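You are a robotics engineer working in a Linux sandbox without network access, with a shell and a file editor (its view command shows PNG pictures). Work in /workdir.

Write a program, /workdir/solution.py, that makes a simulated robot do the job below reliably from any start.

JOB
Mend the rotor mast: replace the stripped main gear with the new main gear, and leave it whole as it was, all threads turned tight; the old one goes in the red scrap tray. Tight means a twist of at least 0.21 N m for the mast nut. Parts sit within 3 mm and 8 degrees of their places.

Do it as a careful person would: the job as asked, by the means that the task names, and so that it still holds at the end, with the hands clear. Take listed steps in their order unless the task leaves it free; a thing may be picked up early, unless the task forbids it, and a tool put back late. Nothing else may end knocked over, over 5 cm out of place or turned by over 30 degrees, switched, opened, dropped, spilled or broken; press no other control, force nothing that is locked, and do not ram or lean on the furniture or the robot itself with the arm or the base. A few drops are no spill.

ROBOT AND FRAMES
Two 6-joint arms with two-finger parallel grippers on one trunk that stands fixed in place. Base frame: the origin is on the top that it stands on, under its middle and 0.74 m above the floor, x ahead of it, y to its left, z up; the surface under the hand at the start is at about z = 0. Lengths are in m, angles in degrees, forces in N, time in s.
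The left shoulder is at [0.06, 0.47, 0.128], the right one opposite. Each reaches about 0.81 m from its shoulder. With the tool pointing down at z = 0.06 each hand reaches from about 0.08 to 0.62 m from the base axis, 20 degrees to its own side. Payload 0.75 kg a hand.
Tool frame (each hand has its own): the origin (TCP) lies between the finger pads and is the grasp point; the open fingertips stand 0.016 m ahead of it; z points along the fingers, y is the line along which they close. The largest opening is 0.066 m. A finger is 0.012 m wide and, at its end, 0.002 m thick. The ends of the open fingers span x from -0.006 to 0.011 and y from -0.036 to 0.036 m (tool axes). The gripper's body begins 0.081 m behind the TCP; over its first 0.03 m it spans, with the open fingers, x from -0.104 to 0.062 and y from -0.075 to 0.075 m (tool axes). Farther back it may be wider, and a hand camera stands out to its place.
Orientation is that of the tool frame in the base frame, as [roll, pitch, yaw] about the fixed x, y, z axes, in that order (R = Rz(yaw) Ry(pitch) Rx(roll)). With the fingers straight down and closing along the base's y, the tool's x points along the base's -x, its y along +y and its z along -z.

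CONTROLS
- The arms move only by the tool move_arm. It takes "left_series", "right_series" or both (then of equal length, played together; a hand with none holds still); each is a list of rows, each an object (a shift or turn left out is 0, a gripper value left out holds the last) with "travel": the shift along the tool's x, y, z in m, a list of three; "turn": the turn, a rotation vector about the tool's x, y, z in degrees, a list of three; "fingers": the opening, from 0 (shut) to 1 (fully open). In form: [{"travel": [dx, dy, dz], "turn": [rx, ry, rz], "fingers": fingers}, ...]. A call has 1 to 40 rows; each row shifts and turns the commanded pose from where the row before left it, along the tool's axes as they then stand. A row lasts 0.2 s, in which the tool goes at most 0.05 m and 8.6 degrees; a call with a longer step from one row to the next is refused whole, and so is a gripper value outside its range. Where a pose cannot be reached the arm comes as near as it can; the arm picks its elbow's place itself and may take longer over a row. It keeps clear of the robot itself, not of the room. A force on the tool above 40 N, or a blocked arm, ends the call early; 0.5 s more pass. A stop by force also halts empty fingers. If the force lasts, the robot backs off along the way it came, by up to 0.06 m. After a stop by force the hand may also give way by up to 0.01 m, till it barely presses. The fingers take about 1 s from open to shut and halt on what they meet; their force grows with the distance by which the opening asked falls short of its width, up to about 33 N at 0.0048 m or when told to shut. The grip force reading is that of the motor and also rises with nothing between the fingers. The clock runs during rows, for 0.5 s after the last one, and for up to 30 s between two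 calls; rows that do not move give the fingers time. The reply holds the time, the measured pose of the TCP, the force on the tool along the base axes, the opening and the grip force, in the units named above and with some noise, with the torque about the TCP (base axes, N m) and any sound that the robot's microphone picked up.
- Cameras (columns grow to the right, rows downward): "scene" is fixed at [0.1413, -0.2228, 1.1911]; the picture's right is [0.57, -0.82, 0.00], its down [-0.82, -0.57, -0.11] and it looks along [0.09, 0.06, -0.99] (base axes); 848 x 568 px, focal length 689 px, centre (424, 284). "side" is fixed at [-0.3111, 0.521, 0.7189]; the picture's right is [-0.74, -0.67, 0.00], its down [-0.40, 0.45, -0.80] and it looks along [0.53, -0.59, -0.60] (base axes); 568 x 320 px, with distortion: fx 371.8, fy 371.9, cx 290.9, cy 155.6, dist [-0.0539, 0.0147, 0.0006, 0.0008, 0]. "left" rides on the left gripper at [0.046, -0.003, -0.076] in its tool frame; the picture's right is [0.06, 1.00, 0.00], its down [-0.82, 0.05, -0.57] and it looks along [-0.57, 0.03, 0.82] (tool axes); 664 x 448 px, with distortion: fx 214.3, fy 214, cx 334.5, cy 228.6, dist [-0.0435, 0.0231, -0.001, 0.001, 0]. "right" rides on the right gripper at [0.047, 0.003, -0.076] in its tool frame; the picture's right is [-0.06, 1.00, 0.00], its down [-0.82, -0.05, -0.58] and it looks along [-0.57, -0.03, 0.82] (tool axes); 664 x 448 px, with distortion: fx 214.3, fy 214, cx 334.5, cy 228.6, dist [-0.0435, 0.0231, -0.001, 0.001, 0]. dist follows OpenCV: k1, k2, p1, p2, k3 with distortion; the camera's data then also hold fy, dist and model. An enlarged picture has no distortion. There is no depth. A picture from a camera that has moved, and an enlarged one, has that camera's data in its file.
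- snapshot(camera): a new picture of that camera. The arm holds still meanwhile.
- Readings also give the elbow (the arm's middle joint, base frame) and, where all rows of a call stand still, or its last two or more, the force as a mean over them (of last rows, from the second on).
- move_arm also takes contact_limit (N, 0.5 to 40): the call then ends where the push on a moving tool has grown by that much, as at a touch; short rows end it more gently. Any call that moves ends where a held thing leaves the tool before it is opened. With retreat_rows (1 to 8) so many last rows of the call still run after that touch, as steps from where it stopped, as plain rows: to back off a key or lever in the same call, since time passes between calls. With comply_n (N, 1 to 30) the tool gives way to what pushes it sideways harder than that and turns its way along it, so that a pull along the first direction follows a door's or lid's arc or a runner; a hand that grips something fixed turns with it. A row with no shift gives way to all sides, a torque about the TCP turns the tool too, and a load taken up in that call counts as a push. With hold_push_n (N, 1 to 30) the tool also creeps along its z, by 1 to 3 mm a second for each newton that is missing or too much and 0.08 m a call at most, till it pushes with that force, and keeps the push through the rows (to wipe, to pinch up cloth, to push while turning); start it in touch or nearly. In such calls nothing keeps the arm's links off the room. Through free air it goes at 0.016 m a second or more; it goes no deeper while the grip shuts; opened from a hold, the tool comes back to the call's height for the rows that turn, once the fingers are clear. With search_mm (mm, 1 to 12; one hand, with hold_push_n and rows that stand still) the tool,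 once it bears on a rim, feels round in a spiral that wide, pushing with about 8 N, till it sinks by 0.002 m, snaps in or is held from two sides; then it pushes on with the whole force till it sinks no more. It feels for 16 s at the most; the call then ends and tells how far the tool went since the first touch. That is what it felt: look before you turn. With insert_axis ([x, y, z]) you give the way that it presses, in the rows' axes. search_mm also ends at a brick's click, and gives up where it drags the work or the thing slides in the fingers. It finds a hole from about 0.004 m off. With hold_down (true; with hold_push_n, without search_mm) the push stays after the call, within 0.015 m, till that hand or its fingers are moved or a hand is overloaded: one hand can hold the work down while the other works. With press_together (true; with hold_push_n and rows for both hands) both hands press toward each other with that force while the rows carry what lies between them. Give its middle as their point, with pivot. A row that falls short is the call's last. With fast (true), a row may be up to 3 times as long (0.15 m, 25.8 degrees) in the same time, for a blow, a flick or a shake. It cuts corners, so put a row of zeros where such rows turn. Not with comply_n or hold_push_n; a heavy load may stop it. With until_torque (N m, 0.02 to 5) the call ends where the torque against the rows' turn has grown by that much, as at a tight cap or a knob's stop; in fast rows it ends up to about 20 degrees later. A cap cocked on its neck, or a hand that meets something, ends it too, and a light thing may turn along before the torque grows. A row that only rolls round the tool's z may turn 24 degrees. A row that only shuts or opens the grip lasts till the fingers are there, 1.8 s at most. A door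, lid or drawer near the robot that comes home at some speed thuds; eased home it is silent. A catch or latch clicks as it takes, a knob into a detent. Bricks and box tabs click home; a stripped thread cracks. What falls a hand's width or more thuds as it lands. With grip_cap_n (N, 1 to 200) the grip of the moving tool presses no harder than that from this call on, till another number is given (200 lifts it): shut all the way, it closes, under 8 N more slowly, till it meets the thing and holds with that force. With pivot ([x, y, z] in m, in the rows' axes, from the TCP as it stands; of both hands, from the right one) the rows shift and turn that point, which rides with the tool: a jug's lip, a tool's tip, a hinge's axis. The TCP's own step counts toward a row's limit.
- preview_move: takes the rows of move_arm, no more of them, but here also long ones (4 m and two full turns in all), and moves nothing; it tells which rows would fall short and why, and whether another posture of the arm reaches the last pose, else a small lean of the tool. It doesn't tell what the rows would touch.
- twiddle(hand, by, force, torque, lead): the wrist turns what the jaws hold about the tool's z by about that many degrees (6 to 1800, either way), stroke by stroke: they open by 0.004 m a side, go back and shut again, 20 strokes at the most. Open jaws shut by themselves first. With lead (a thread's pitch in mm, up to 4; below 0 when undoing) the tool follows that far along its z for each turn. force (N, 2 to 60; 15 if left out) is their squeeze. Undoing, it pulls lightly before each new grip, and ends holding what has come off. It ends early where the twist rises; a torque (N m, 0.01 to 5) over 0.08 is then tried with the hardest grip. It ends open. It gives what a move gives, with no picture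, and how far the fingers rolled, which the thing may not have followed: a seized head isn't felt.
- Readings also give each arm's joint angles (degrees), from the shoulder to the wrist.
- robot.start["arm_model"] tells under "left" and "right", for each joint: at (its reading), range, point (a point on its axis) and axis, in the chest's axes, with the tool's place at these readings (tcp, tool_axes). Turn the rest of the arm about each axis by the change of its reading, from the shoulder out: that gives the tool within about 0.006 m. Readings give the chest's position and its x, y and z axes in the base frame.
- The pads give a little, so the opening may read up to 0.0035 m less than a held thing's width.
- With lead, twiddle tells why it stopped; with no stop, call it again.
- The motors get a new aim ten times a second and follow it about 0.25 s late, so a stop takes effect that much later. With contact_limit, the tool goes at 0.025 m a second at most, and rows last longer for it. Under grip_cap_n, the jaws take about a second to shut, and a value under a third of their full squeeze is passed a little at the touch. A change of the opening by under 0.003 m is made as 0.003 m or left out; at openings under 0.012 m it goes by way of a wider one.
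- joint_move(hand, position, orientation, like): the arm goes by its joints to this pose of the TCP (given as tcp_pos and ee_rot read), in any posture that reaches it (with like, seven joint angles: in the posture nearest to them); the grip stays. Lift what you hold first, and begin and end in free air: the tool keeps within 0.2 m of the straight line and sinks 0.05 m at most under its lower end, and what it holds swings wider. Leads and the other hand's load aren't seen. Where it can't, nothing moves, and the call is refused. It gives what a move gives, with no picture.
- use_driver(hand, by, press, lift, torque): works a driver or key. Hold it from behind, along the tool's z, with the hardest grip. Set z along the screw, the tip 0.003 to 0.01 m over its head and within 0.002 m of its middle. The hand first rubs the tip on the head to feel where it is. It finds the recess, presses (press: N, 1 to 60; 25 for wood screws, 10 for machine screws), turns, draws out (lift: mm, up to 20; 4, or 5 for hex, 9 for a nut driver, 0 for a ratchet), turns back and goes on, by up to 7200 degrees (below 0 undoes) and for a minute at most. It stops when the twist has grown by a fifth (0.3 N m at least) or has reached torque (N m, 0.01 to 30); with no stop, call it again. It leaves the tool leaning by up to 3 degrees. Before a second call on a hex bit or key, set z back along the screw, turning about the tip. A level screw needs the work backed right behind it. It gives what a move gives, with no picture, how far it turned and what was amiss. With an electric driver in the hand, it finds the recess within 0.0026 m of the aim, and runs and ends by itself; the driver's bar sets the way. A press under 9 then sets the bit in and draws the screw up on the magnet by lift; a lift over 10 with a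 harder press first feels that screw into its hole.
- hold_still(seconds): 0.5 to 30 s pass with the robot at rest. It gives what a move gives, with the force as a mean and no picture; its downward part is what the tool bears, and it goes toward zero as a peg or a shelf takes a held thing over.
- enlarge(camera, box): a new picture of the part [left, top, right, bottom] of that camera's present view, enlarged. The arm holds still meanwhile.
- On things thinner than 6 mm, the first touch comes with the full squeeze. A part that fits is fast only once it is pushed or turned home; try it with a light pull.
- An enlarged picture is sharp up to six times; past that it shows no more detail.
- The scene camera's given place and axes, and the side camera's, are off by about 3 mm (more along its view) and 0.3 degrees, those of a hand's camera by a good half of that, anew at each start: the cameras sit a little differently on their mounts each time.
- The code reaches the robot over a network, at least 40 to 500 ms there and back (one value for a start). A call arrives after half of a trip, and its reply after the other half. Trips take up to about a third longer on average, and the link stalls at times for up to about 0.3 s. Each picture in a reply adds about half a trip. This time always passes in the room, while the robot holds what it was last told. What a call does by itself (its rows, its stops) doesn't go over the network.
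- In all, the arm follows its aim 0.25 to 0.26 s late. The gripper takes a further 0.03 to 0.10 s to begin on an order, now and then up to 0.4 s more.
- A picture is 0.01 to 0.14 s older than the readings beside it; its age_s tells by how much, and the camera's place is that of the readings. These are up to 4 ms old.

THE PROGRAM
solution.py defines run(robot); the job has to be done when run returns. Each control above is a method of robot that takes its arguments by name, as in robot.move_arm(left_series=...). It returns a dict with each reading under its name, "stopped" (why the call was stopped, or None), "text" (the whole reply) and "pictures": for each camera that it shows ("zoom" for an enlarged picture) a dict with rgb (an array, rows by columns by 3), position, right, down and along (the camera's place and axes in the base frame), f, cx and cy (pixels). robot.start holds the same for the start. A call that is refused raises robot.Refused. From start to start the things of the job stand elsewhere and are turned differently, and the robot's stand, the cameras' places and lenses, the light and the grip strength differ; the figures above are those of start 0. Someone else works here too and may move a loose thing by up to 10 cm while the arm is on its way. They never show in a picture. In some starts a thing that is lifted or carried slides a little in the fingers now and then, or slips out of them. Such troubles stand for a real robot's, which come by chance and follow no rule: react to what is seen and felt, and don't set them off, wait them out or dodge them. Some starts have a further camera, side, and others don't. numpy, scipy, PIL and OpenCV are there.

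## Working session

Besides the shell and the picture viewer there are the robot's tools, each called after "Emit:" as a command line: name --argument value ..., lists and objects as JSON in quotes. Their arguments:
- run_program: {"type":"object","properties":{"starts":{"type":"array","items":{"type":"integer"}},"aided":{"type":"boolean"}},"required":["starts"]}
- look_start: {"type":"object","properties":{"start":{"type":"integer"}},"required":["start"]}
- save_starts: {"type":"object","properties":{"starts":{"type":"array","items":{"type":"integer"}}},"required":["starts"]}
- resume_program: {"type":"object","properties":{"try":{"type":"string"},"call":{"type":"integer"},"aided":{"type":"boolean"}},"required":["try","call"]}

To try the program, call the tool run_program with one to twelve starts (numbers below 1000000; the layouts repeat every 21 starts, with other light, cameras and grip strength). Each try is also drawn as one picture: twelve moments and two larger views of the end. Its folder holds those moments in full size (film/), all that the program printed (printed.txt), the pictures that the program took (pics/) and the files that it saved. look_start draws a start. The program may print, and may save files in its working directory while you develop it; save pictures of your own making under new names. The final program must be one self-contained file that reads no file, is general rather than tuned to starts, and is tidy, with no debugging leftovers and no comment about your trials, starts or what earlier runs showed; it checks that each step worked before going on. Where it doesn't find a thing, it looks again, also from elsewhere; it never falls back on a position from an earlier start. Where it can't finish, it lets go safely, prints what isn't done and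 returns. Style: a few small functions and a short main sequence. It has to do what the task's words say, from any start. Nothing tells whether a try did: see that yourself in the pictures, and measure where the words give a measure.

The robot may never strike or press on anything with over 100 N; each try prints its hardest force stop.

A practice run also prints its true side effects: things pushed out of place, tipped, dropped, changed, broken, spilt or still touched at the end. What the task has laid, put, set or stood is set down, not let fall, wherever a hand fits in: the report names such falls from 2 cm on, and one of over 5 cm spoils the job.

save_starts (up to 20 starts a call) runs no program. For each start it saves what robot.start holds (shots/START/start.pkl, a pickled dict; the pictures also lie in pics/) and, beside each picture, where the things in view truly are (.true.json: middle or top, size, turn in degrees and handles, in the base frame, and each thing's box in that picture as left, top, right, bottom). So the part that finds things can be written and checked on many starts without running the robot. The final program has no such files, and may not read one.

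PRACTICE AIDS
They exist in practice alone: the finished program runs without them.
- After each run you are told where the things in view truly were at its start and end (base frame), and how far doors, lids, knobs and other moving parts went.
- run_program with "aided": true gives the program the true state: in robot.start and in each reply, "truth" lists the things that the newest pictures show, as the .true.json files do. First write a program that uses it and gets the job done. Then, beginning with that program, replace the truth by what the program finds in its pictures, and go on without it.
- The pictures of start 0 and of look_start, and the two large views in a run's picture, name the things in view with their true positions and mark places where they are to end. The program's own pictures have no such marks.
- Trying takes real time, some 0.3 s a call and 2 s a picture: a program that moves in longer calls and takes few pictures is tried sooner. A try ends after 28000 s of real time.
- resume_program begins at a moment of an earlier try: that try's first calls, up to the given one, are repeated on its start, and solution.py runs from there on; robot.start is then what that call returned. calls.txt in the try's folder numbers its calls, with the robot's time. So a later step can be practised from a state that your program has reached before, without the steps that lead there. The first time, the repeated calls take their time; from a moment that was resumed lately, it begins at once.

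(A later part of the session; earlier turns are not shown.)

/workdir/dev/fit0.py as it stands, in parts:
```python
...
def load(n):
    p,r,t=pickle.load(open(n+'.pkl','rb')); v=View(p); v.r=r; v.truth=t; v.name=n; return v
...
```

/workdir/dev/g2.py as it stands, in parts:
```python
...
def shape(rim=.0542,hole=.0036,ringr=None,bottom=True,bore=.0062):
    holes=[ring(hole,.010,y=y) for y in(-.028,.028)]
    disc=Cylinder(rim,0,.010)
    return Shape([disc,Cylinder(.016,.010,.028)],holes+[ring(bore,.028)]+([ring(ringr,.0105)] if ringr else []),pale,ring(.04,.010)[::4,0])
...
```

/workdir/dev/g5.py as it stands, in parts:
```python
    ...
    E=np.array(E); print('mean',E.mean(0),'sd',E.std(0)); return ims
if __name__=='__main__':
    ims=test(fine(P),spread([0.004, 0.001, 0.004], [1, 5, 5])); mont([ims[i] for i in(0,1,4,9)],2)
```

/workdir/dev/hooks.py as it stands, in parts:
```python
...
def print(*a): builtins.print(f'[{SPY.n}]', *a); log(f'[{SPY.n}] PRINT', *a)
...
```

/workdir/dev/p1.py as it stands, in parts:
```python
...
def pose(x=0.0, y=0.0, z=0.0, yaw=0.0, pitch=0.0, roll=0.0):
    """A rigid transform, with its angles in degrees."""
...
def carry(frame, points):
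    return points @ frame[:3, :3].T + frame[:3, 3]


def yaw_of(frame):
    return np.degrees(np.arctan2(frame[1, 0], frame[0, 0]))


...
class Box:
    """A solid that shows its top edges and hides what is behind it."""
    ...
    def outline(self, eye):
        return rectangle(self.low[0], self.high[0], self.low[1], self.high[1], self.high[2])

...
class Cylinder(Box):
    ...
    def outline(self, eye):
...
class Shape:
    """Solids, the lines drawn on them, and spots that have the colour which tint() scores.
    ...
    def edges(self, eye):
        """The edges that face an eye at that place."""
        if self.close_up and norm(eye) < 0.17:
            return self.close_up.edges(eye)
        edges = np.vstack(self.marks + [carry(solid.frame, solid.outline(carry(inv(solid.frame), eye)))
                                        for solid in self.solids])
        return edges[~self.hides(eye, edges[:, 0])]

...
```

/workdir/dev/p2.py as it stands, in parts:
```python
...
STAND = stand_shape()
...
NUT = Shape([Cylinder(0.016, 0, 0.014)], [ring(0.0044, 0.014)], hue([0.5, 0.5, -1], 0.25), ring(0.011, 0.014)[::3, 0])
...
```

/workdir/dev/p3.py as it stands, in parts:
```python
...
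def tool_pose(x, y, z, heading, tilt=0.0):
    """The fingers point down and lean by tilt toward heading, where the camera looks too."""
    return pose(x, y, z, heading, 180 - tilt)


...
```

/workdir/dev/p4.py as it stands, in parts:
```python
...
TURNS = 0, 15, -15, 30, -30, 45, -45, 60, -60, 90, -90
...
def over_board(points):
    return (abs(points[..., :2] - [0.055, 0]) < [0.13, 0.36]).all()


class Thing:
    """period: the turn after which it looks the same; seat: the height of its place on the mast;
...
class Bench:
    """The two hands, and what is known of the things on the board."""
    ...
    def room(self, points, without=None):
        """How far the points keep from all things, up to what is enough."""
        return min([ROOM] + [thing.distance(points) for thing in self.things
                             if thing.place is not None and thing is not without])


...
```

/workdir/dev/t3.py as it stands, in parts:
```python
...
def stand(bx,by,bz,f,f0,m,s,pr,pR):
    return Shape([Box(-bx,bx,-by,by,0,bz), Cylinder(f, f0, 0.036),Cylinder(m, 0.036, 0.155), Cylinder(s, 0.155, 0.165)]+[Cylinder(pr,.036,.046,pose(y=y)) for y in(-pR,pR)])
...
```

```bash
cd /workdir/dev; head -c 29000 p4.py
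```

```text
# ---------------------------------------------------------------- the bench

BOARD_TOP = 0.010
TRAY_FLOOR = 0.014
MAST_TOP = 0.175
CLEAR = 0.225  # a tool at this height passes over the mast with any part
TURNS = 0, 15, -15, 30, -30, 45, -45, 60, -60, 90, -90
ROOM = 0.008  # the gap that the hand and its load keep from other things


def over_board(points):
    return (abs(points[..., :2] - [0.055, 0]) < [0.13, 0.36]).all()


class Thing:
    """period: the turn after which it looks the same; seat: the height of its place on the mast;
    pad: how high on it the fingers take it; width: what the grip then reads."""

    def __init__(self, name, shape, period, seat=None, pad=0.0, width=0.0):
        self.name, self.shape, self.period, self.seat, self.pad, self.width = name, shape, period, seat, pad, width
        self.points = shape.edges(np.array([0, 0, 1.0]))[:, 0]
        self.radius = norm(self.points[:, :2], axis=1).max()
        self.hull = ConvexHull(np.vstack([self.points, self.points * [1, 1, 0] - [0, 0, 0.2]])).equations
        self.place = None  # while it is held, or not yet found

    def distance(self, points):
        return (carry(inv(self.place), points) @ self.hull[:, :3].T + self.hull[:, 3]).max(1).min()

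    def on_mast(self):
        return self.seat is not None and self.place is not None and norm(self.place[:2, 3]) < 0.01

    def seated(self):
        return (self.on_mast() and abs(self.place[2, 3] - self.seat) < 0.004
                and (not self.period or abs(wrap(yaw_of(self.place), self.period)) < 4))

    def settle(self, frame):
        """Expect the thing straight below that pose."""
        x, y, z = frame[:3, 3]
        if np.hypot(x, y) < 0.01:
            self.place = pose(z=min(z, self.seat + 0.007 * (self.shape is NUT)), yaw=yaw_of(frame))
        else:
            self.place = pose(x, y, BOARD_TOP * over_board(frame[:3, 3]), yaw_of(frame))

    def grasp(self, heading, tilt=0.0):
        """The tool's pose that has the part between the pads."""
        upright = tool_pose(0, 0, self.pad, heading - yaw_of(self.place), tilt)
        return self.place @ upright @ pose(0 if self.shape is NUT else -0.003, 0, -0.010)


class Bench:
    """The two hands, and what is known of the things on the board."""

    def __init__(self, robot):
        self.robot, self.left, self.right = robot, Hand(robot, 'left'), Hand(robot, 'right')
        self.nut = Thing('mast nut', NUT, 0, 0.167, 0.0095, 0.0304)
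        self.head = Thing('rotor head', HEAD, 180, 0.138, 0.010, 0.0313)
        self.swashplate = Thing('swashplate', SWASHPLATE, 120, 0.102, 0.0298, 0.0182)
        self.block = Thing('bearing block', BLOCK, 0, 0.074, 0.018, 0.029)
        self.old_gear = Thing('stripped gear', OLD_GEAR, 180, 0.046, 0.021, 0.0313)
        self.new_gear = Thing('new gear', NEW_GEAR, 180, 0.046, 0.021, 0.0313)
        self.tray = Thing('scrap tray', TRAY, 90)
        self.stand = Thing('stand', Shape(BOARD.solids) + STAND, 180)
        stack = [self.old_gear, self.block, self.swashplate, self.head, self.nut]
        self.things = stack + [self.new_gear, self.tray, self.stand]
        self.stand.place = pose()
        for part in stack:
            part.place = pose(z=part.seat)

    def landmarks(self, without=None):
        return sum((part.shape.at(pose(z=part.place[2, 3], yaw=yaw_of(part.place)))
                    for part in self.things if part.on_mast() and part is not without), BOARD + STAND)

    def room(self, points, without=None):
        """How far the points keep from all things, up to what is enough."""
        return min([ROOM] + [thing.distance(points) for thing in self.things
                             if thing.place is not None and thing is not without])


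# ---------------------------------------------------------------- getting about

def rest(hand):
    """Take the hand up and aside, out of the way of the other hand and of the scene camera."""
    hand.lift(CLEAR)
    side = 1 if hand.side == 'left' else -1
    hand.move(inv(hand.board) @ tool_pose(0.28, side * 0.45, 0.28, 0), 0.02)


def travel(hand, goal):
    """Go to the goal from above, and over the mast where the way leads past it."""
    start = hand.tool()
    way = np.linspace(start[:2, 3], goal[:2, 3], 20)
    if norm(way[-1] - way[0]) > 0.03 or np.degrees(norm(gap(start, goal)[3:])) > 20:
        height = max(goal[2, 3], CLEAR if norm(way, axis=1).min() < 0.19 else start[2, 3])
        hand.lift(height)
        rise = min(height, hand.ceiling(goal)) - goal[2, 3]
        if rise > 0.01:
            hand.move(pose(z=rise) @ goal, 0.01)
    hand.move(goal, 0.004)


def hover(hand, place, heading):
    """Go to where the hand's camera overlooks a place, leaning the hand if that is far off."""
    for tilt in (0, 16, 32):
        goal = tool_pose(*place[:2, 3], CLEAR if norm(place[:2, 3]) < 0.1 else 0.14, heading, tilt)
        if hand.ceiling(goal) > goal[2, 3]:
            break
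    travel(hand, goal)


# ---------------------------------------------------------------- finding things

def spot(views, camera, thing, around, radius, turned=True, screens=()):
    """Seek a thing, perhaps turned, within radius of around and note its place; tells whether it was seen."""
    yaws = np.arange(-thing.period / 2, thing.period / 2, 4) if thing.period and turned else [0]
    turn, lean = 3 if thing.period else 0.01, 4 if thing.radius > 0.05 else 1
    rough = search(views[0], camera, thing.shape, around, radius, max(0.001, radius / 130), yaws)[0]
    doubt = spread(0.002, [lean, lean, turn])
    if norm(around[:2, 3]) < 0.01 and radius < 0.01:
        rough, doubt = pose(z=around[2, 3], yaw=yaw_of(rough)), spread([0.001, 0.001, 0.004], [0.3, 0.3, turn])
    change, _, support = fit(views, thing.shape, lambda change: inv(camera) @ shifted(rough, change), doubt, screens, 16)
    place = shifted(rough, change)
    if support < 0.4 or views[0].colour(thing.shape, inv(camera) @ place) < 0.4:
        return False
    thing.place = place
    return True


def sight(bench, hand, thing, afresh=False):
    """Measure a thing's place, after getting the hand's bearings from the same picture.
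    Sought afresh, it may have been shifted and turned."""
    views, landmarks = [hand.snapshot()], bench.landmarks(thing)
    hand.locate(views, landmarks)
    camera, radius = hand.camera(), 0.006 if thing.on_mast() else 0.12 if afresh else 0.01
    if radius < 0.02:
        views.append(hand.enlarge(views[0], inv(camera) @ thing.place, thing.radius))
    around = pose(*thing.place[:3, 3], yaw_of(thing.place))
    return spot(views, camera, thing, around, radius, afresh, [(landmarks, inv(camera))] + hand.screens())


def overview(bench, things):
    """Seek loose things with the scene camera; tells whether all were seen."""
    picture = bench.robot.snapshot(camera='scene')['pictures']['scene']
    view, camera = View(picture), inv(bench.left.board) @ camera_of(picture)
    return all([spot([view], camera, thing, pose(0.05, 0, BOARD_TOP), 0.45) for thing in things])


def whereabouts(bench, hand, thing):
    """The places at which to look for a thing, the likeliest first."""
    yaw, side = 0, 1 if hand.side == 'left' else -1
    if thing.place is not None:
        yaw = yaw_of(thing.place)
        yield thing.place
    rest(hand)
    if overview(bench, [thing]):
        yield thing.place
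    if thing.seat:
        yield pose(z=thing.seat, yaw=yaw)
    for y, x in product((0.13, 0.27, 0.0), (0.11, -0.05)):
        if norm([x, y]) > 0.1:
            yield pose(x, side * y, BOARD_TOP, yaw)


def find(bench, hand, thing, heading):
    for place in whereabouts(bench, hand, thing):
        thing.place = place
        hover(hand, place, heading)
        if sight(bench, hand, thing, afresh=True):
            return
    thing.place = None
    raise Trouble(f'the {thing.name} was not found')


def find_board(bench):
    for name in ('scene', 'right', 'left'):
        picture = bench.robot.snapshot(camera=name)['pictures'][name]
        view, camera = View(picture), camera_of(picture)
        rough = search(view, camera, BOARD, pose(0.35), 0.35, 0.005, range(-180, 180, 2))[0]
        change, _, support = fit([view], BOARD, lambda change: inv(camera) @ shifted(rough, change),
                                 spread([0.006, 0.006, 1e-4], [0.01, 0.01, 1]))
        if support > 0.5:
            return shifted(rough, change)
    raise Trouble('the board was not found')


def get_bearings(bench, hand, outlooks):
    """Learn how the hand's readings are off, from two good looks at the board."""
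    looks = 0
    for least, outlook in product((0.68, 0.6), outlooks):
        travel(hand, tool_pose(*outlook))
        looks += hand.locate([hand.snapshot()], bench.landmarks(), least)
        if looks == 2:
            return
    raise Trouble(f'the {hand.side} camera does not make out the board')


# ---------------------------------------------------------------- handling parts

def pick(bench, hand, part, heading, tilt=0.0, turns=TURNS):
    """Take up a part that has just been found, turning the hand from its heading where it needs the room."""
    points = hand_points(part.width + 0.02)
    if not part.on_mast():
        heading += max(turns, key=lambda turn: bench.room(carry(part.grasp(heading + turn, tilt), points), part))
    hand.fingers(part.width + 0.02)
    travel(hand, pose(z=0.03) @ part.grasp(heading, tilt))
    if not sight(bench, hand, part):
        raise Trouble(f'the {part.name} is not where it was')
    grasp, height = part.grasp(heading, tilt), CLEAR if part.on_mast() else 0.09
    hand.move(pose(z=0.012) @ grasp, 0.002, 0.01)
    hand.move(grasp, 0.0012, 0.005)
    hand.part, hand.hold, part.place = part, inv(grasp) @ part.place, None
    hand.fingers(0)
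    hand.lift(height)


def free_place(bench, hand, near):
    """The place on the board next to the given one where the held part and the opening hand have room."""
    part, steps = hand.part, np.arange(-0.2, 0.201, 0.01)
    points = np.vstack([part.points, carry(inv(hand.hold), hand_points(part.width + 0.02))])
    for shift in sorted(product(steps, steps), key=norm):
        place = pose(*shift) @ near
        if (over_board(carry(place, part.points)) and hand.ceiling(place @ inv(hand.hold)) > 0.14
                and bench.room(carry(place, points)) == ROOM):
            return place
    raise Trouble(f'there is no room for the {part.name}')


def bring(bench, hand, place):
    """Carry the part to the place, and see there how it is held; tells whether that was seen."""
    travel(hand, place @ inv(hand.hold))
    view = hand.snapshot()
    hand.locate([view], bench.landmarks())
    return hand.check_hold(view)


def set_down(bench, hand, place):
    bring(bench, hand, pose(z=0.05) @ place)
    hand.move(pose(z=0.012) @ place @ inv(hand.hold), 0.003, 0.015)
    if hand.lower(place) > 0.008:
        raise Trouble(f'something is in the way of the {hand.part.name}')
    hand.release()
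    hand.lift(0.1)


def thread_on(bench, hand, seat):
    """Slide the held part down the mast to its seat. Where it sticks, lift it off and aim anew."""
    top, taken = pose(z=MAST_TOP - seat[2, 3]) @ seat, hand.hold
    for _ in range(3):
        if bring(bench, hand, pose(z=0.025) @ top):
            if lean_of(inv(taken) @ hand.hold) > 6:
                raise Trouble(f'the {hand.part.name} has tipped between the fingers')
            hand.move(pose(z=0.006) @ top @ inv(hand.hold), 0.001, 0.01)
            if hand.lower(seat) < 0.004:
                return
            hand.lift(CLEAR)
    raise Trouble(f'the {hand.part.name} does not go down the mast')


def check_seat(bench, hand, part, afresh):
    if not (sight(bench, hand, part, afresh) and part.seated()):
        raise Trouble(f'the {part.name} does not sit right')


def grip_nut(bench, wrist):
    """Measure the nut on the mast, and take it with the wrist wound to that angle."""
    hand, nut = bench.right, bench.nut
    hand.fingers(0.046)
    hand.roll(wrist - hand.wrist())
    if not sight(bench, hand, nut):
        raise Trouble('the nut is not on the mast')
    hand.move(tool_pose(*nut.place[:2, 3], nut.place[2, 3] + 0.0195, yaw_of(hand.tool()) + 180), 0.001)
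    hand.fingers(0)


def leave_nut(hand):
    hand.fingers(0.046)
    hand.follow([hand.relaxed()])
    hand.lift(CLEAR)
    hand.roll(-hand.wrist())


def let_go(bench, hand):
    """Get clear of the work with an empty hand."""
    hand.doubt = hand.doubt + FIRST_DOUBT / 25
    hand.follow([hand.relaxed()])
    if not hand.part:
        hand.fingers(0.05)
    hand.lift(CLEAR if norm(hand.tool()[:2, 3]) < 0.1 else 0.1)
    if abs(hand.wrist()) > 120:
        hand.roll(-hand.wrist())
    if hand.part:
        side = 1 if hand.side == 'left' else -1
        set_down(bench, hand, free_place(bench, hand, pose(0.1, side * 0.15, BOARD_TOP, yaw_of(hand.tool() @ hand.hold))))


# ---------------------------------------------------------------- the job

GEAR_TILT = 32  # leaning so far, the palm passes the mast while the fingers hold a gear at its foot
TIGHT = 0.33  # N m over the twist of the running nut


def survey(bench):
    for hand in (bench.left, bench.right):
        rest(hand)
        hand.calibrate()
    bench.left.board = bench.right.board = find_board(bench)
    overview(bench, [bench.new_gear, bench.tray])
    get_bearings(bench, bench.right, [(0.05, -0.1, 0.25, 90), (0, -0.02, 0.24, 90), (-0.03, -0.05, 0.25, 45)])
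    if bench.tray.place is None:
        find(bench, bench.right, bench.tray, 60)


def unscrew(bench):
    hand, nut, heights = bench.right, bench.nut, []
    hover(hand, nut.place, 90)
    while len(heights) < 7 or heights[-2] < nut.seat + 0.0053:
        if len(heights) > 12:
            raise Trouble('the nut does not come loose')
        grip_nut(bench, 165)
        heights.append(nut.place[2, 3])
        hand.roll(-330)
    leave_nut(hand)


def take(bench, part):
    """Find one of the parts that sit above the gear, and take it with the right hand."""
    find(bench, bench.right, part, 60)
    turns = TURNS[:3] if part is bench.head else TURNS
    pick(bench, bench.right, part, 90 + np.clip(yaw_of(part.place), -90, 90), turns=turns)


def take_off(bench, part, x, y, yaw):
    take(bench, part)
    set_down(bench, bench.right, free_place(bench, bench.right, pose(x, y, BOARD_TOP, yaw)))


def scrap(bench):
    hand, gear, tray = bench.right, bench.old_gear, bench.tray
    find(bench, hand, tray, 62)
    find(bench, hand, gear, 62)
    pick(bench, hand, gear, 62, GEAR_TILT * gear.on_mast())
    set_down(bench, hand, pose(*tray.place[:2, 3], TRAY_FLOOR, yaw_of(hand.tool() @ hand.hold)))
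    gear.place[2, 3] = TRAY_FLOOR
    for thing in (tray, gear):
        find(bench, hand, thing, 62)
    if abs((inv(tray.place) @ gear.place)[:2, 3]).max() > 0.02 or lean_of(gear.place) > 6:
        raise Trouble('the stripped gear does not lie in the tray')
    rest(hand)


def fit_gear(bench):
    hand, gear = bench.left, bench.new_gear
    get_bearings(bench, hand, [(0.05, 0.3, 0.22, -90), (0, 0.12, 0.22, -70), (0, 0.2, 0.23, -45)])
    find(bench, hand, gear, -69)
    if not gear.on_mast():
        gear.place = gear.place @ pose(yaw=wrap(yaw_of(gear.place), 180) - yaw_of(gear.place))
        pick(bench, hand, gear, -60 + yaw_of(gear.place) / 2)
        set_down(bench, hand, free_place(bench, hand, pose(0.07, 0.2, BOARD_TOP)))
        for z in (0.22, 0.14):
            travel(hand, tool_pose(0, 0, z, -69, GEAR_TILT))
            hand.locate([hand.snapshot()], bench.landmarks())
        find(bench, hand, gear, -69)
    if not gear.seated():
        pick(bench, hand, gear, -69 + wrap(yaw_of(gear.place), 180), GEAR_TILT, turns=[0])
        thread_on(bench, hand, pose(z=gear.seat))
        hand.release()
        hand.lift(hand.tool()[2, 3] + 0.03)
        check_seat(bench, hand, gear, afresh=False)
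    rest(hand)


def refit(bench, part):
    hand = bench.right
    take(bench, part)
    thread_on(bench, hand, pose(z=part.seat))
    hand.release()
    hand.lift(CLEAR)
    check_seat(bench, hand, part, afresh=True)


def start_nut(bench):
    hand = bench.right
    take(bench, bench.nut)
    travel(hand, tool_pose(0, 0, CLEAR, 90))
    hand.roll(-165 - hand.wrist())
    thread_on(bench, hand, pose(z=MAST_TOP - 0.001, yaw=yaw_of(hand.tool() @ hand.hold)))
    hand.roll(330, 12, until_torque=0.15)
    hand.release()


def wring(hand, twist):
    """Turn the held nut on in small steps; tells whether it bore that twist."""
    for _ in range(int(min(80, 165 - hand.wrist()) / 4)):
        hand.roll(4)
        if hand.twist > twist:
            return True
    return False


def tighten(bench):
    hand, nut, running = bench.right, bench.nut, []
    for _ in range(14):
        grip_nut(bench, -165)
        hand.glide(pose(z=-0.002) @ hand.tool(), free=False)
        if hand.roll(330, 12, until_torque=0.1):
            running.append(hand.twist)
        elif wring(hand, np.median(running or 0.05) + TIGHT):
            break
    else:
        raise Trouble('the nut does not come tight')
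    leave_nut(hand)
    for part in (nut, bench.head):
        check_seat(bench, hand, part, afresh=True)
    rest(hand)


STEPS = [
    ('find the work', survey),
    ('unscrew the nut', unscrew),
    ('take off the nut', lambda bench: take_off(bench, bench.nut, 0.135, -0.2, 0)),
    ('take off the head', lambda bench: take_off(bench, bench.head, 0.13, -0.07, 0)),
    ('take off the swashplate', lambda bench: take_off(bench, bench.swashplate, 0.04, -0.125, -90)),
    ('take off the block', lambda bench: take_off(bench, bench.block, -0.04, -0.125, -90)),
    ('scrap the old gear', scrap),
    ('fit the new gear', fit_gear),
    ('refit the block', lambda bench: refit(bench, bench.block)),
    ('refit the swashplate', lambda bench: refit(bench, bench.swashplate)),
    ('refit the head', lambda bench: refit(bench, bench.head)),
    ('start the nut', start_nut),
    ('tighten the nut', tighten),
]


def succeeds(bench, action, *arguments):
    try:
        action(bench, *arguments)
    except (Trouble, bench.robot.Refused) as trouble:
        print(trouble)
        return False
    return True


def persist(bench, step):
    """Try a step a few times, getting clear of the work after each failure; tells whether it was done."""
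    for _ in range(6):
        if succeeds(bench, step):
            return True
        for hand in (bench.left, bench.right):
            any(succeeds(bench, let_go, hand) for _ in range(3))
    return False


def run(robot):
    bench = Bench(robot)
    for index, (_, step) in enumerate(STEPS):
        if not persist(bench, step):
            print('not done:', ', '.join(name for name, _ in STEPS[index:]))
            break
```

```bash
cd /workdir/dev; cat hooks.py; cat m1.py; cat vis.py; cat rec.py; ls /workdir /workdir/runs | head -80
```

```text
# ---- dev hooks
import pickle, os, time, traceback, builtins
np.set_printoptions(precision=4, suppress=True, linewidth=220)
NAMES = {'stripped gear': 'stripped main gear', 'new gear': 'main gear'}
HALF = {'mast nut': .007, 'rotor head': .0145, 'swashplate': .018, 'bearing block': .014, 'stripped gear': .014, 'new gear': .014, 'scrap tray': .0125}
LOG = open('log.txt', 'w', buffering=1); REC = open('rec.pk', 'wb')
def log(*a): builtins.print(*a, file=LOG)
def print(*a): builtins.print(f'[{SPY.n}]', *a); log(f'[{SPY.n}] PRINT', *a)
class Spy:
    def __init__(s, robot): s.r = robot; s.n = 0; s.truth = {}; s.start = robot.start; s.Refused = robot.Refused; s.last = robot.start if 'left_tcp_pos' in robot.start else None; s.k = 0
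    def __getattr__(s, name):
        def call(**k):
            t = time.time(); r = getattr(s.r, name)(**k); s.n += 1
            a = TIMES.setdefault(name, [0, 0.0, 0]); a[0] += 1; a[1] += time.time() - t; a[2] += len(k.get('left_series', k.get('right_series', [])))
            if 'left_tcp_pos' in r: s.last = r
            if r.get('truth') is not None:
                tr = r['truth']; tr = tr['things'] if isinstance(tr, dict) else tr
                held = [NAMES.get(h.part.name, h.part.name) for h in (BENCH.left, BENCH.right) if h.part]
                for t in tr:
                    o = s.truth.get(t['name'])
                    if o and 'centre' in t and t['name'] not in held and not o['held'] and norm(np.subtract(o['centre'], t['centre'])) > .004:
                        log(f"[{s.n}] MOVED {t['name']} {o['centre']} (call {o['n']}) -> {t['centre']} yaw {o.get('yaw')}->{t.get('yaw')} tilt {t.get('tilt')}")
                    s.truth[t['name']] = dict(t, n=s.n, held=t['name'] in held)
            odd = [l for l in r['text'].split('\n') if name in ('move_arm', 'hold_still') and not l.startswith(('t:', 'left_', 'right_', 'chest', 'stopped')) and 'joints allow' not in l and l.strip()]
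            if r.get('stopped') or odd: log(f'[{s.n}] !!', str(r.get('stopped'))[:90], ' | '.join(odd)[:200], [(h.side, (h.tool()[:3, 3] * 1000).round(), r[h.side + '_tcp_pos'], r[h.side + '_width']) for h in (BENCH.left, BENCH.right) if h.side + '_series' in k])
            return r
        return call
SPY = BENCH = None; TIMES = {}
def D(A): return 'None' if A is None else f"{(A[:3,3]*1000).round(1)} y{yaw_of(A):.1f} l{lean_of(A):.1f}"
def vs_truth(name, A):
    t = SPY.truth.get(NAMES.get(name, name))
    if not t or t['n'] < SPY.n - 2 or A is None: return ''
    B = pose(*SITE) if SITE else BENCH.right.board
    c = carry(B @ A, np.array([-.004 * (name == 'swashplate'), 0, HALF[name]]))
    return f" |est-true {((c - t['centre'])*1000).round(1)} ty{t['yaw']+90:.1f} tt{t['tilt']}"
def record(kind, views, **k):
    pics = [(dict(v.lens, rgb=cv2.imencode('.png', v.lens['rgb'])[1]), cv2.imencode('.png', v.clear.astype(np.uint8))[1]) for v in views]
    pickle.dump(dict(kind=kind, n=SPY.n, pics=pics, site=SITE, truth={a: b for a, b in SPY.truth.items() if b['n'] >= SPY.n - 2}, places={a: b.place for a, b in things(BENCH).items()}, **k), REC); REC.flush()
SITE = None
LASTFIT = []
_fit, _search, _colour = fit, search, View.colour
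def fit(views, shape, seen, doubt, screens=(), starts=6):
    r = _fit(views, shape, seen, doubt, screens, starts); LASTFIT[:] = [r[2], r[0], -1]
    SPY.k += 1
    if PICS:
        from PIL import Image
        view, frame = views[-1], seen(r[0]); im = view.lens['rgb'].copy()
        X = carry(frame, shape.edges(inv(frame)[:3, 3])[:, 0])
        for u in view.project(X[view.shows(X, screens)]): cv2.circle(im, tuple(int(x) for x in np.round(u * 16)), 12, (255, 0, 255), -1, cv2.LINE_AA, 4)
        Image.fromarray(im).save(f'f{SPY.n:04d}_{SPY.k}.jpg', quality=88)
    return r
def search(*a, **k):
    r = _search(*a, **k); search.score = r[1]; return r
def colour(*a):
    r = _colour(*a); LASTFIT[2] = r; return r
View.colour = colour
def wrapm(cls, name, after):
    f = getattr(cls, name)
    def g(self, *a, **k):
        n0 = SPY.n; t0 = self.tool()
        r = f(self, *a, **k)
        after(self, r, n0, t0, *a, **k); return r
    setattr(cls, name, g)
def F(h): return SPY.last[h.side + '_wrist_force'] if SPY.last else ''
def E(e): return f"{(e[:3]*1000).round(1)} {np.degrees(e[3:]).round(1)}"
wrapm(Hand, 'locate', lambda h, r, n0, t0, *a: log(f'[{SPY.n}] look {r} s{LASTFIT[0]:.2f} shift {E(gap(t0, h.tool()))} at {(h.tool()[:3,3]*1000).round()}'))
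wrapm(Hand, 'check_hold', lambda h, r, n0, t0, *a: log(f'[{SPY.n}] hold {r} {h.part.name} s{LASTFIT[0]:.2f} w{h.width} d {E(LASTFIT[1])} part {D(h.tool() @ h.hold)}' + vs_truth(h.part.name, h.tool() @ h.hold)))
wrapm(Hand, 'calibrate', lambda h, r, n0, t0: log(f'[{SPY.n}] calibrate s{LASTFIT[0]:.2f} {E(LASTFIT[1])} eye {(h.eye[:3,3]*1000).round(1)}'))
wrapm(Hand, 'lower', lambda h, r, n0, t0, p: log(f'[{SPY.n}] lower x{SPY.n-n0} {r*1000:.1f} part {D(h.tool() @ h.hold)} F{F(h)}'))
wrapm(Arm, 'move', lambda h, r, n0, t0, g, *a, **k: VERBOSE and log(f'[{SPY.n}]   move x{SPY.n-n0} to {(g[:3,3]*1000).round()} err {E(gap(g, h.tool()))}'))
wrapm(Arm, 'glide', lambda h, r, n0, t0, g, *a, **k: VERBOSE > 1 and log(f'[{SPY.n}]     glide to {(g[:3,3]*1000).round()} err {E(gap(g, h.tool()))} F{F(h)}'))
wrapm(Arm, 'roll', lambda h, r, n0, t0, *a, **k: log(f'[{SPY.n}] roll {a[0]:.0f} {r} q6 {h.wrist():.1f} tw {h.twist:.2f} at {(h.tool()[:3,3]*1000).round(1)} w{h.width} F{F(h)}'))
_spot = spot
def spot(views, camera, thing, around, radius, *a, **k):
    if RECORD: record('spot', views, camera=camera, thing=thing.name, around=around, radius=radius)
    r = _spot(views, camera, thing, around, radius, *a, **k)
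    log(f'[{SPY.n}] spot {thing.name} {r} r{radius} c{search.score:.2f} s{LASTFIT[0]:.2f} t{LASTFIT[2]:.2f} {D(thing.place)}' + vs_truth(thing.name, thing.place)); return r
def things(b): return {k: v for k, v in vars(b).items() if isinstance(v, Thing)}
def save(b, i):
    key = {id(v): k for k, v in things(b).items()}
    st = dict(n=SPY.n, site=SITE, places={k: v.place for k, v in things(b).items()},
              hands={s: {k: (key.get(id(v)) if k == 'part' else v) for k, v in vars(getattr(b, s)).items() if k != 'robot'} for s in ('left', 'right')})
    pickle.dump(st, open(f'state{i}.pkl', 'wb')); log(f'==== step {i} {STEPS[i][0] if i < len(STEPS) else ""} at call {SPY.n} ({time.time()-T0:.0f} s, cpu {time.process_time():.0f})')
def run(robot):
    global SPY, BENCH, SITE, T0
    T0 = time.time(); SPY = Spy(robot); first = 0
    if RESUME:
        st = pickle.load(open(f'/workdir/runs/{RESUME[0]}/state{RESUME[1]}.pkl', 'rb')); first = RESUME[1]
        SPY.start = dict(pickle.load(open(f'/workdir/runs/{RESUME[0]}/start.pk', 'rb'))); SPY.n = st['n']; SITE = st['site']
    pickle.dump(dict(SPY.start), open('start.pk', 'wb'))
    b = BENCH = Bench(SPY)
    if RESUME:
        for k, v in st['places'].items(): getattr(b, k).place = v
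        for s, v in st['hands'].items():
            h = getattr(b, s); vars(h).update(v); h.part = h.part and getattr(b, h.part)
    elif 'truth' in robot.start:
        tr = robot.start['truth']; tr = tr['things'] if isinstance(tr, dict) else tr
        SITE = [t['centre'][:2] for t in tr if t['name'] == 'mast stand'][0]
    try:
        for i, (name, step) in enumerate(STEPS):
            if first <= i < LAST:
                save(b, i)
                if not persist(b, step): print('NOT DONE', name); return
        save(b, min(LAST, len(STEPS)))
        extra(b)
    except Exception as e: traceback.print_exc(file=LOG); print('FAILED', repr(e))
def extra(b): pass
RESUME, LAST, VERBOSE, PICS, RECORD = None, 99, 1, True, True
from rec import *
class Rob: pass
Rob.start=pickle.load(open('/workdir/runs/023_start16/start.pk','rb'))
B=Bench(Rob); rng=np.random.default_rng(0)
homes={'block':(-.04,-.125,-90),'swashplate':(.04,-.125,-90),'head':(.13,-.07,0),'nut':(.135,-.2,0)}
B.tray.place=pose(.015,-.25,.010); B.old_gear.place=pose(.015,-.25,.014); B.new_gear.place=pose(z=.046)
def G(part,h,tilt=0,y=0,pad=None): return part.place@tool_pose(0,y,pad or part.pad,h-yaw_of(part.place),tilt)@pose(0 if part.shape is NUT else -.003,0,-.010)
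for k,(x,y,w) in homes.items(): getattr(B,k).place=pose(x,y,.010,w)
for k,(x,y,w) in homes.items():
    p=getattr(B,k); res=[]
    while len(res)<150:
        r=rng.uniform(.03,.1); a=rng.uniform(0,6.3); p.place=pose(x+r*np.cos(a),y+r*np.sin(a),.010,w+rng.uniform(-15,15))
        P=carry(p.place,p.points)
        if not over_board(p.place[:3,3]) or B.room(P,p)<.004: continue
        h=90+np.clip(yaw_of(p.place),-90,90)
        best=lambda c:max(B.room(carry(G(p,h+t,ti,yy,pad),hand_points(wd)),p) for t,ti,yy,pad,wd in c)
        W=p.width+.02
        if k=='head':
            res.append([*p.place[:2,3],best([(t,0,0,None,W) for t in(0,15,-15)]),best([(0,0,0,None,W)]+[(0,0,yy,.0135,.039) for yy in(-.062,.062)]),best([(0,0,0,None,W-.008)]+[(0,0,yy,.0135,.031) for yy in(-.062,.062)])])
        else:
            res.append([*p.place[:2,3],best([(t,0,0,None,W) for t in TURNS]),best([(t,0,0,None,W) for t in range(-90,121,15)]),best([(t,ti,0,None,W) for t in range(-90,121,15) for ti in (0,-16,16)])])
    res=np.array(res); print(k,'share with room <2mm',(res[:,2:]<.002).mean(0),'min',res[:,2:].min(0)); print((res[res[:,2]<.002]*1000).round()[:8])
    p.place=pose(z=p.seat)
import pickle, json, time
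from PIL import Image
import numpy as np
np.set_printoptions(precision=4,suppress=True,linewidth=200)
exec(open('/workdir/dev/p1.py').read()+open('/workdir/dev/p2.py').read()+open('/workdir/dev/p3.py').read()+open('/workdir/dev/p4.py').read())
def overlay(view,items,im=None,sc=1,screens=()):
    if im is None: im=cv2.resize(view.lens['rgb'],None,fx=sc,fy=sc,interpolation=cv2.INTER_CUBIC)
    for k,(shape,frame) in enumerate(items):
        E=shape.edges(inv(frame)[:3,3]); X=carry(frame,E[:,0]); X=X[view.shows(X,screens)]
        for u in view.project(X): cv2.circle(im,tuple(int(x) for x in np.round(((u+.5)*sc-.5)*16)),14,[(255,0,255),(0,255,0),(0,255,255),(255,128,0)][k%4],-1,cv2.LINE_AA,4)
    return im
def mont(ims,n,out='/workdir/dev/b.png'):
    w=max(i.shape[1] for i in ims);h=max(i.shape[0] for i in ims)
    W=Image.new('RGB',(w*n,h*((len(ims)+n-1)//n)))
    for k,i in enumerate(ims): W.paste(Image.fromarray(np.ascontiguousarray(i)),(w*(k%n),h*(k//n)))
    W.save(out)
from vis import *
import glob
def records(pattern, keep=lambda r: True):
    for f in sorted(glob.glob(f'/workdir/runs/{pattern}/rec.pk')):
        with open(f,'rb') as h:
            while True:
                try: r=pickle.load(h)
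                except EOFError: break
                r['run']=f.split('/')[-2]
                if keep(r): yield r
def views_of(r):
    out=[]
    for lens,clear in r['pics']:
        v=View(dict(lens,rgb=cv2.imdecode(lens['rgb'],cv2.IMREAD_UNCHANGED))); v.clear=cv2.imdecode(clear,0).astype(np.float32); out.append(v)
    return out
def loadp(f):
    d=json.load(open(f.replace('.png','.json'))); d['rgb']=np.array(Image.open(f).convert('RGB')); return d
def rectify(view,frame,z,half=0.06,n=1000):
    s=np.linspace(-half,half,n); X,Y=np.meshgrid(s,-s)
    P=np.stack([X,Y,0*X+z],-1)
    return sample(view.lens['rgb'].astype(np.float32),view.project(carry(frame,P))).clip(0,255).astype(np.uint8)
/workdir:
dev
pics
runs
shots
solution.py
start0

/workdir/runs:
002_start0
003_start0
004_start1
005_start1
006_start1
006_start4
007_start1
008_start1
009_start1
010_start1
011_start1
012_start1
013_start1
014_start1
015_start1
016_start1
017_start1
018_start1
019_start1
019_start4
019_start9
020_start1
020_start4
020_start9
021_start0
021_start1
021_start15
021_start4
021_start7
021_start9
022_start0
022_start10
022_start11
022_start15
022_start17
022_start19
022_start2
022_start3
022_start5
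022_start6
022_start8
022_start9
023_start12
023_start13
023_start14
023_start16
023_start18
023_start22
023_start24
023_start25
023_start28
023_start31
023_start36
023_start50
```

```bash
cd /workdir/runs/023_start28; sed -n '/==== step 10/,$p' log.txt | head -60; ls | grep f03[5-6] | head -20
```

```text
==== step 10 refit the head at call 346 (1052 s, cpu 65)
[347]   move x1 to [130. -70. 225.] err [-0.8 -0.3  1.2] [ 0.2 -0.   0.1]
[348]   move x1 to [130. -70. 140.] err [-0.1  0.1  1.6] [ 0.1  0.1 -0.1]
[349] look True s0.66 shift [ 0.4  0.1 -0.2] [ 0.1 -0.1 -0. ] at [130. -70. 141.]
[349] spot rotor head True r0.12 c0.66 s0.74 t1.00 [130.1 -70.    9.5] y0.3 l0.9 |est-true [-0.7  0.1 -1. ] ty0.0 tt0
[353]   move x1 to [130. -67. 225.] err [-0.1 -0.   0.1] [ 0.1  0.1 -0. ]
[354] MOVED rotor head [0.401, -0.15, 0.025] (call 353) -> [0.364, -0.072, 0.025] yaw -90.0->-102.0 tilt 0
[354]   move x1 to [130. -67.  59.] err [0.1 1.4 0.7] [ 0.3 -0.2  0. ]
[355] look True s0.93 shift [ 0.1 -0.2  0.2] [-0.   0.  -0.1] at [130. -66.  60.]
[356] spot rotor head False r0.01 c0.00 s0.06 t-1.00 [130.1 -70.    9.5] y0.3 l0.9 |est-true [ 36.3 -77.9  -1. ] ty-12.0 tt0
[356] PRINT the rotor head is not where it was
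[365]   move x1 to [130. -70. 225.] err [ 0.8 -1.5 -1.9] [-0.3  0.3 -0.2]
[366]   move x1 to [130. -70. 140.] err [0.2 2.9 1.4] [ 0.1 -0.1  0.2]
[367] look True s0.67 shift [-0.1  0.  -0.1] [ 0.1 -0.1  0. ] at [130. -67. 141.]
[367] spot rotor head False r0.12 c0.14 s0.33 t-1.00 [130.1 -70.    9.5] y0.3 l0.9 |est-true [ 36.3 -77.9  -1. ] ty-12.0 tt0
[370]   move x1 to [  12. -370.  280.] err [-0.6 -1.3 -0.7] [0.6 0.2 0.3]
[371] spot rotor head True r0.45 c0.50 s0.81 t0.87 [91.4  7.2 11.8] y-13.8 l6.2 |est-true [-1.2 -0.2  1.2] ty-12.0 tt0
[372]   move x1 to [ 91.   7. 225.] err [-0.   0.4 -1.4] [-0.2 -0.2  0.1]
[373] look True s0.78 shift [-0.6 -0.2  0.4] [-0.1 -0.  -0. ] at [ 91.   7. 224.]
[373] spot rotor head True r0.12 c0.69 s0.84 t1.00 [93.9  7.1 11.7] y-12.1 l1.3 |est-true [-0.2 -0.6  1.2] ty-12.0 tt0
[375]   move x1 to [ 94.  11. 225.] err [ 0.7  0.2 -2.7] [-0.4  0.1  0. ]
[376]   move x1 to [94. 11. 62.] err [ 1.2 -0.5  1.5] [-0.  -0.2 -0.1]
[377] look True s0.79 shift [ 0.5  0.  -0. ] [-0. -0. -0.] at [95. 10. 63.]
[378] spot rotor head True r0.01 c0.66 s0.73 t0.99 [93.9  7.6 10. ] y-12.1 l0.7 |est-true [-0.1 -0.2 -0.5] ty-12.0 tt0
[379]   move x1 to [94. 11. 42.] err [1.1 0.2 1.4] [ 0.  -0.2 -0.1]
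[381] PRINT the right arm does not get to its goal
[392]   move x2 to [ 94.   8. 225.] err [ 1.2  0.6 -5.1] [-0.4  0.2 -0.2]
[393] look True s0.78 shift [ 0.7 -0.2 -0.5] [0.1 0.3 0.1] at [ 96.   8. 219.]
[393] spot rotor head True r0.12 c0.59 s0.82 t1.00 [94.1  7.2 10.5] y-12.1 l0.8 |est-true [ 0.1 -0.6  0. ] ty-12.0 tt0
[396]   move x1 to [ 94.  10. 225.] err [ 0.1  1.  -2.5] [-0.3  0.2  0.1]
[397]   move x1 to [94. 10. 61.] err [ 1.  -1.8  1.7] [ 0.  -0.  -0.1]
[398] look True s0.71 shift [-0.3  0.2  0.3] [-0.1 -0.  -0. ] at [95.  9. 62.]
[399] spot rotor head True r0.01 c0.68 s0.72 t0.96 [93.9  7.4  9.6] y-12.2 l0.6 |est-true [-0.  -0.4 -0.9] ty-12.0 tt0
[400]   move x1 to [94. 11. 42.] err [ 0.5 -0.3  0.9] [-0.  -0.2  0. ]
[402] PRINT the right arm does not get to its goal
[414]   move x3 to [ 94.   7. 225.] err [-0.1 -0.6 -4.5] [-0.6  0.3  0. ]
[415] look True s0.77 shift [ 0.6 -0.5 -0.1] [0.1 0.1 0.1] at [ 94.   6. 220.]
[415] spot rotor head True r0.12 c0.60 s0.82 t1.00 [94.2  7.1 10.4] y-12.1 l0.6 |est-true [ 0.2 -0.7 -0.1] ty-12.0 tt0
[418]   move x1 to [ 94.  10. 225.] err [-1.  -0.1  1.5] [-0.1 -0.1 -0.2]
[419]   move x1 to [94. 10. 60.] err [-2.   0.7 -0.3] [ 0.1  0.1 -0.2]
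[420] look True s0.72 shift [-0.4  0.   0.4] [-0.2 -0.  -0. ] at [92. 11. 61.]
[421] spot rotor head True r0.01 c0.71 s0.75 t1.00 [94.   7.3  9.7] y-12.1 l0.5 |est-true [ 0.  -0.6 -0.8] ty-12.0 tt0
[422]   move x1 to [94. 10. 42.] err [0.6 0.  1.2] [ 0.   0.1 -0.2]
[424] PRINT the right arm does not get to its goal
[436]   move x3 to [ 94.   7. 225.] err [-0.8 -0.7 -5.9] [-0.5  0.3 -0. ]
[437] look True s0.77 shift [ 0.6 -0.  -0.5] [0.2 0.1 0.1] at [ 94.   7. 219.]
[437] spot rotor head True r0.12 c0.61 s0.82 t1.00 [94.3  7.1 10.5] y-12.1 l0.7 |est-true [ 0.2 -0.7 -0. ] ty-12.0 tt0
[440]   move x1 to [ 94.  10. 225.] err [-1.4 -0.3 -0.3] [-0.3  0.   0. ]
[441]   move x1 to [94. 10. 60.] err [ 0.  -0.4 -0.9] [-0.1  0.4 -0.1]
[442] look True s0.69 shift [-0.6  0.2 -0. ] [-0.1 -0.   0. ] at [94. 10. 60.]
[443] spot rotor head True r0.01 c0.69 s0.73 t1.00 [94.   7.2  9.6] y-12.2 l0.6 |est-true [ 0.1 -0.7 -0.9] ty-12.0 tt0
[444]   move x1 to [94. 10. 42.] err [ 0.6 -0.3  1.4] [ 0.1 -0.1 -0. ]
[446] PRINT the right arm does not get to its goal
[458]   move x3 to [ 94.   7. 225.] err [-0.8 -0.  -4.1] [-0.5  0.3  0.1]
[459] look True s0.78 shift [ 0.9 -0.3 -0.2] [ 0.2 -0.   0. ] at [ 94.   7. 221.]
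[459] spot rotor head True r0.12 c0.61 s0.82 t1.00 [94.3  7.2 10.3] y-12.0 l0.5 |est-true [ 0.3 -0.7 -0.2] ty-12.0 tt0
[462]   move x1 to [ 94.  10. 225.] err [-1.3 -0.5  2.2] [ 0.1 -0.2 -0. ]
[463]   move x1 to [94. 10. 60.] err [-0.3 -1.8 -1.5] [-0.   0.2 -0.2]
[464] look True s0.68 shift [-1.3  0.3 -0.2] [-0.1  0.1 -0.1] at [92.  9. 59.]
[465] spot rotor head True r0.01 c0.65 s0.72 t0.97 [93.8  7.3  8.9] y-12.3 l0.5 |est-true [-0.2 -0.6 -1.6] ty-12.0 tt0
f0355_94.jpg
f0356_95.jpg
f0367_96.jpg
f0367_97.jpg
```

View /workdir/runs/023_start28/f0355_94.jpg

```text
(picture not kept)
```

```bash
cd /workdir/dev; mkdir -p old/v023b; cp p1.py p2.py p3.py p4.py old/v023b/; cat > m2.py <<'E'
from rec import *
import sys
class Rob: pass
Rob.start=pickle.load(open('/workdir/runs/023_start16/start.pk','rb'))
B=Bench(Rob); rng=np.random.default_rng(0)
up=np.array([0,0,1.0])
def hulls(shape):
    pieces=[carry(s.frame,s.outline(np.array([0,0,1.]))[:,0]) for s in shape.solids] or [shape.edges(up)[:,0]]
    return [ConvexHull(np.vstack([p,p-[0,0,.2]])).equations for p in pieces]
B.stand.shape=Shape([Box(-.0605,.0605,-.0705,.0705,0,.024)])+STAND
for t in B.things: t.hulls=hulls(t.shape)
def distance(self,points):
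    q=carry(inv(self.place),points)
    return min((q@h[:,:3].T+h[:,3]).max(1).min() for h in self.hulls)
Thing.distance=distance
def hand_points(width):
    z=np.arange(-.081,.0165,.004)
    th=np.interp(z,[-.081,-.04,-.014,.016],[.045,.035,.013,.003])
    f=[(x,s*(width/2+t*k),zz) for x in(-.006,.003,.012) for s in(-1,1) for k in (0,.5,1) for zz,t in zip(z,th)]
    return np.array(f+list(product(np.linspace(-0.104, 0.062, 22), np.linspace(-0.075, 0.075, 20), [-0.081])))
HP={}
def hp(w):
    if w not in HP: HP[w]=hand_points(w)
    return HP[w]
homes={'block':(-.04,-.125,-90),'swashplate':(.04,-.125,-90),'head':(.13,-.07,0),'nut':(.135,-.2,0)}
B.tray.place=pose(.015,-.25,.010); B.old_gear.place=pose(.015,-.25,.014); B.new_gear.place=pose(z=.046)
def G(part,h,tilt=0,y=0,pad=None): return part.place@tool_pose(0,y,pad or part.pad,h-yaw_of(part.place),tilt)@pose(0 if part.shape is NUT else -.003,0,-.010)
def sim(homes,which=('block','swashplate','head','nut'),N=120,show=True):
  for k,(x,y,w) in homes.items(): getattr(B,k).place=pose(x,y,.010,w)
  for k,(x,y,w) in homes.items():
    p=getattr(B,k); res=[]
    while k in which and len(res)<N:
        r=rng.uniform(.03,.1); a=rng.uniform(0,6.3); p.place=pose(x+r*np.cos(a),y+r*np.sin(a),.010,w+rng.uniform(-15,15))
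        P=carry(p.place,p.points)
        if not over_board(p.place[:3,3]) or B.room(P,p)<.006: continue
        h=90+np.clip(yaw_of(p.place),-90,90)
        def best(c):
            b=-1
            for t,ti,yy,pad,wd in c:
                b=max(b,B.room(carry(G(p,h+t,ti,yy,pad),hp(wd)),p))
                if b>.002: break
            return b
        W=p.width+.02
        if k=='head':
            T3=(0,15,-15)
            res.append([*p.place[:2,3],best([(t,0,0,None,W) for t in T3]),best([(t,0,0,None,W-.01) for t in T3]),best([(t,ti,0,None,W-.01) for t in T3 for ti in (0,16,-16,30,-30)]),
               best([(0,0,0,None,W)]+[(0,0,yy,.0135,.039) for yy in(-.062,.062)]),best([(0,0,0,None,W-.01)]+[(0,0,yy,.0135,.029) for yy in(-.062,.062)]),
               best([(0,0,0,None,W-.01)]+[(0,ti,yy,.0135,.029) for yy in(-.062,.062) for ti in (0,16,-16)])])
        else:
            res.append([*p.place[:2,3],best([(t,0,0,None,W) for t in TURNS]),best([(t,0,0,None,W) for t in range(-90,181,15)]),best([(t,0,0,None,W-.01) for t in range(-90,181,15)]),best([(t,ti,0,None,W-.01) for t in range(-90,181,15) for ti in (0,-16,16)])])
    if res:
        res=np.array(res); print(k,'share with room <2mm',(res[:,2:]<.002).mean(0),'<-2mm',(res[:,2:]<-.002).mean(0),'min',res[:,2:].min(0))
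        if show: print((res[res[:,2]<.002]*1000).round()[:12])
    p.place=pose(z=p.seat)
if __name__=='__main__': sim(homes)
E
time python m2.py
```

```text
block share with room <2mm [0.2583 0.2167 0.2167 0.1917] <-2mm [0. 0. 0. 0.] min [-0.0012 -0.0011 -0.0011 -0.0009]
[[-62. -58.  -1.  -1.  -1.   1.]
 [-47. -74.  -1.  -1.  -1.   2.]
 [-72. -55.  -0.   6.   4.   4.]
 [-62. -49.  -1.  -1.  -1.  -1.]
 [-14. -77.  -1.  -1.  -1.   2.]
 [-44. -62.  -1.  -1.  -1.  -1.]
 [-56. -69.  -1.  -1.  -1.   2.]
 [-34. -74.  -1.  -1.  -1.   0.]
 [-31. -71.  -1.  -1.  -1.  -1.]
 [ -1. -79.  -1.  -1.  -1.   2.]
 [-38. -82.  -1.  -1.  -0.   2.]
 [  3. -79.  -1.  -1.  -1.   2.]]
swashplate share with room <2mm [0. 0. 0. 0.] <-2mm [0. 0. 0. 0.] min [0.007 0.008 0.008 0.008]
[]
head share with room <2mm [0.1    0.075  0.025  0.0917 0.0917 0.0083] <-2mm [0.0417 0.0417 0.     0.0167 0.0167 0.    ] min [-0.0085 -0.0071 -0.0006 -0.0041 -0.0041 -0.0003]
[[102. -21.   0.   2.   4.   1.   1.   8.]
 [ 86.  12.  -9.  -7.  -1.  -0.  -0.   2.]
 [ 93. -36.  -1.  -1.   2.   1.   1.   8.]
 [ 97. -36.   1.   2.   4.   1.   1.   8.]
 [ 95. -81.  -1.  -1.   8.   8.   8.   8.]
 [ 79. -88.  -2.  -2.   2.   8.   8.   8.]
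 [100. -32.   1.   2.   5.   1.   1.   8.]
 [ 88. -58.  -4.  -2.   1.   1.   1.   8.]
 [ 93.   7.  -5.  -2.   5.   1.   1.   4.]
 [ 89. -22.  -5.  -2.   1.  -4.  -4.   7.]
 [ 92. -70.   0.   4.   4.   4.   4.   4.]
 [102.  15.   0.   2.   4.   8.   8.   4.]]
nut share with room <2mm [0.0083 0.     0.     0.    ] <-2mm [0.0083 0.     0.     0.    ] min [-0.0037  0.0021  0.0024  0.0024]
[[  54. -152.   -4.    6.    6.    3.]]
real	1m13.643s
user	1m59.183s
sys	0m26.373s
```

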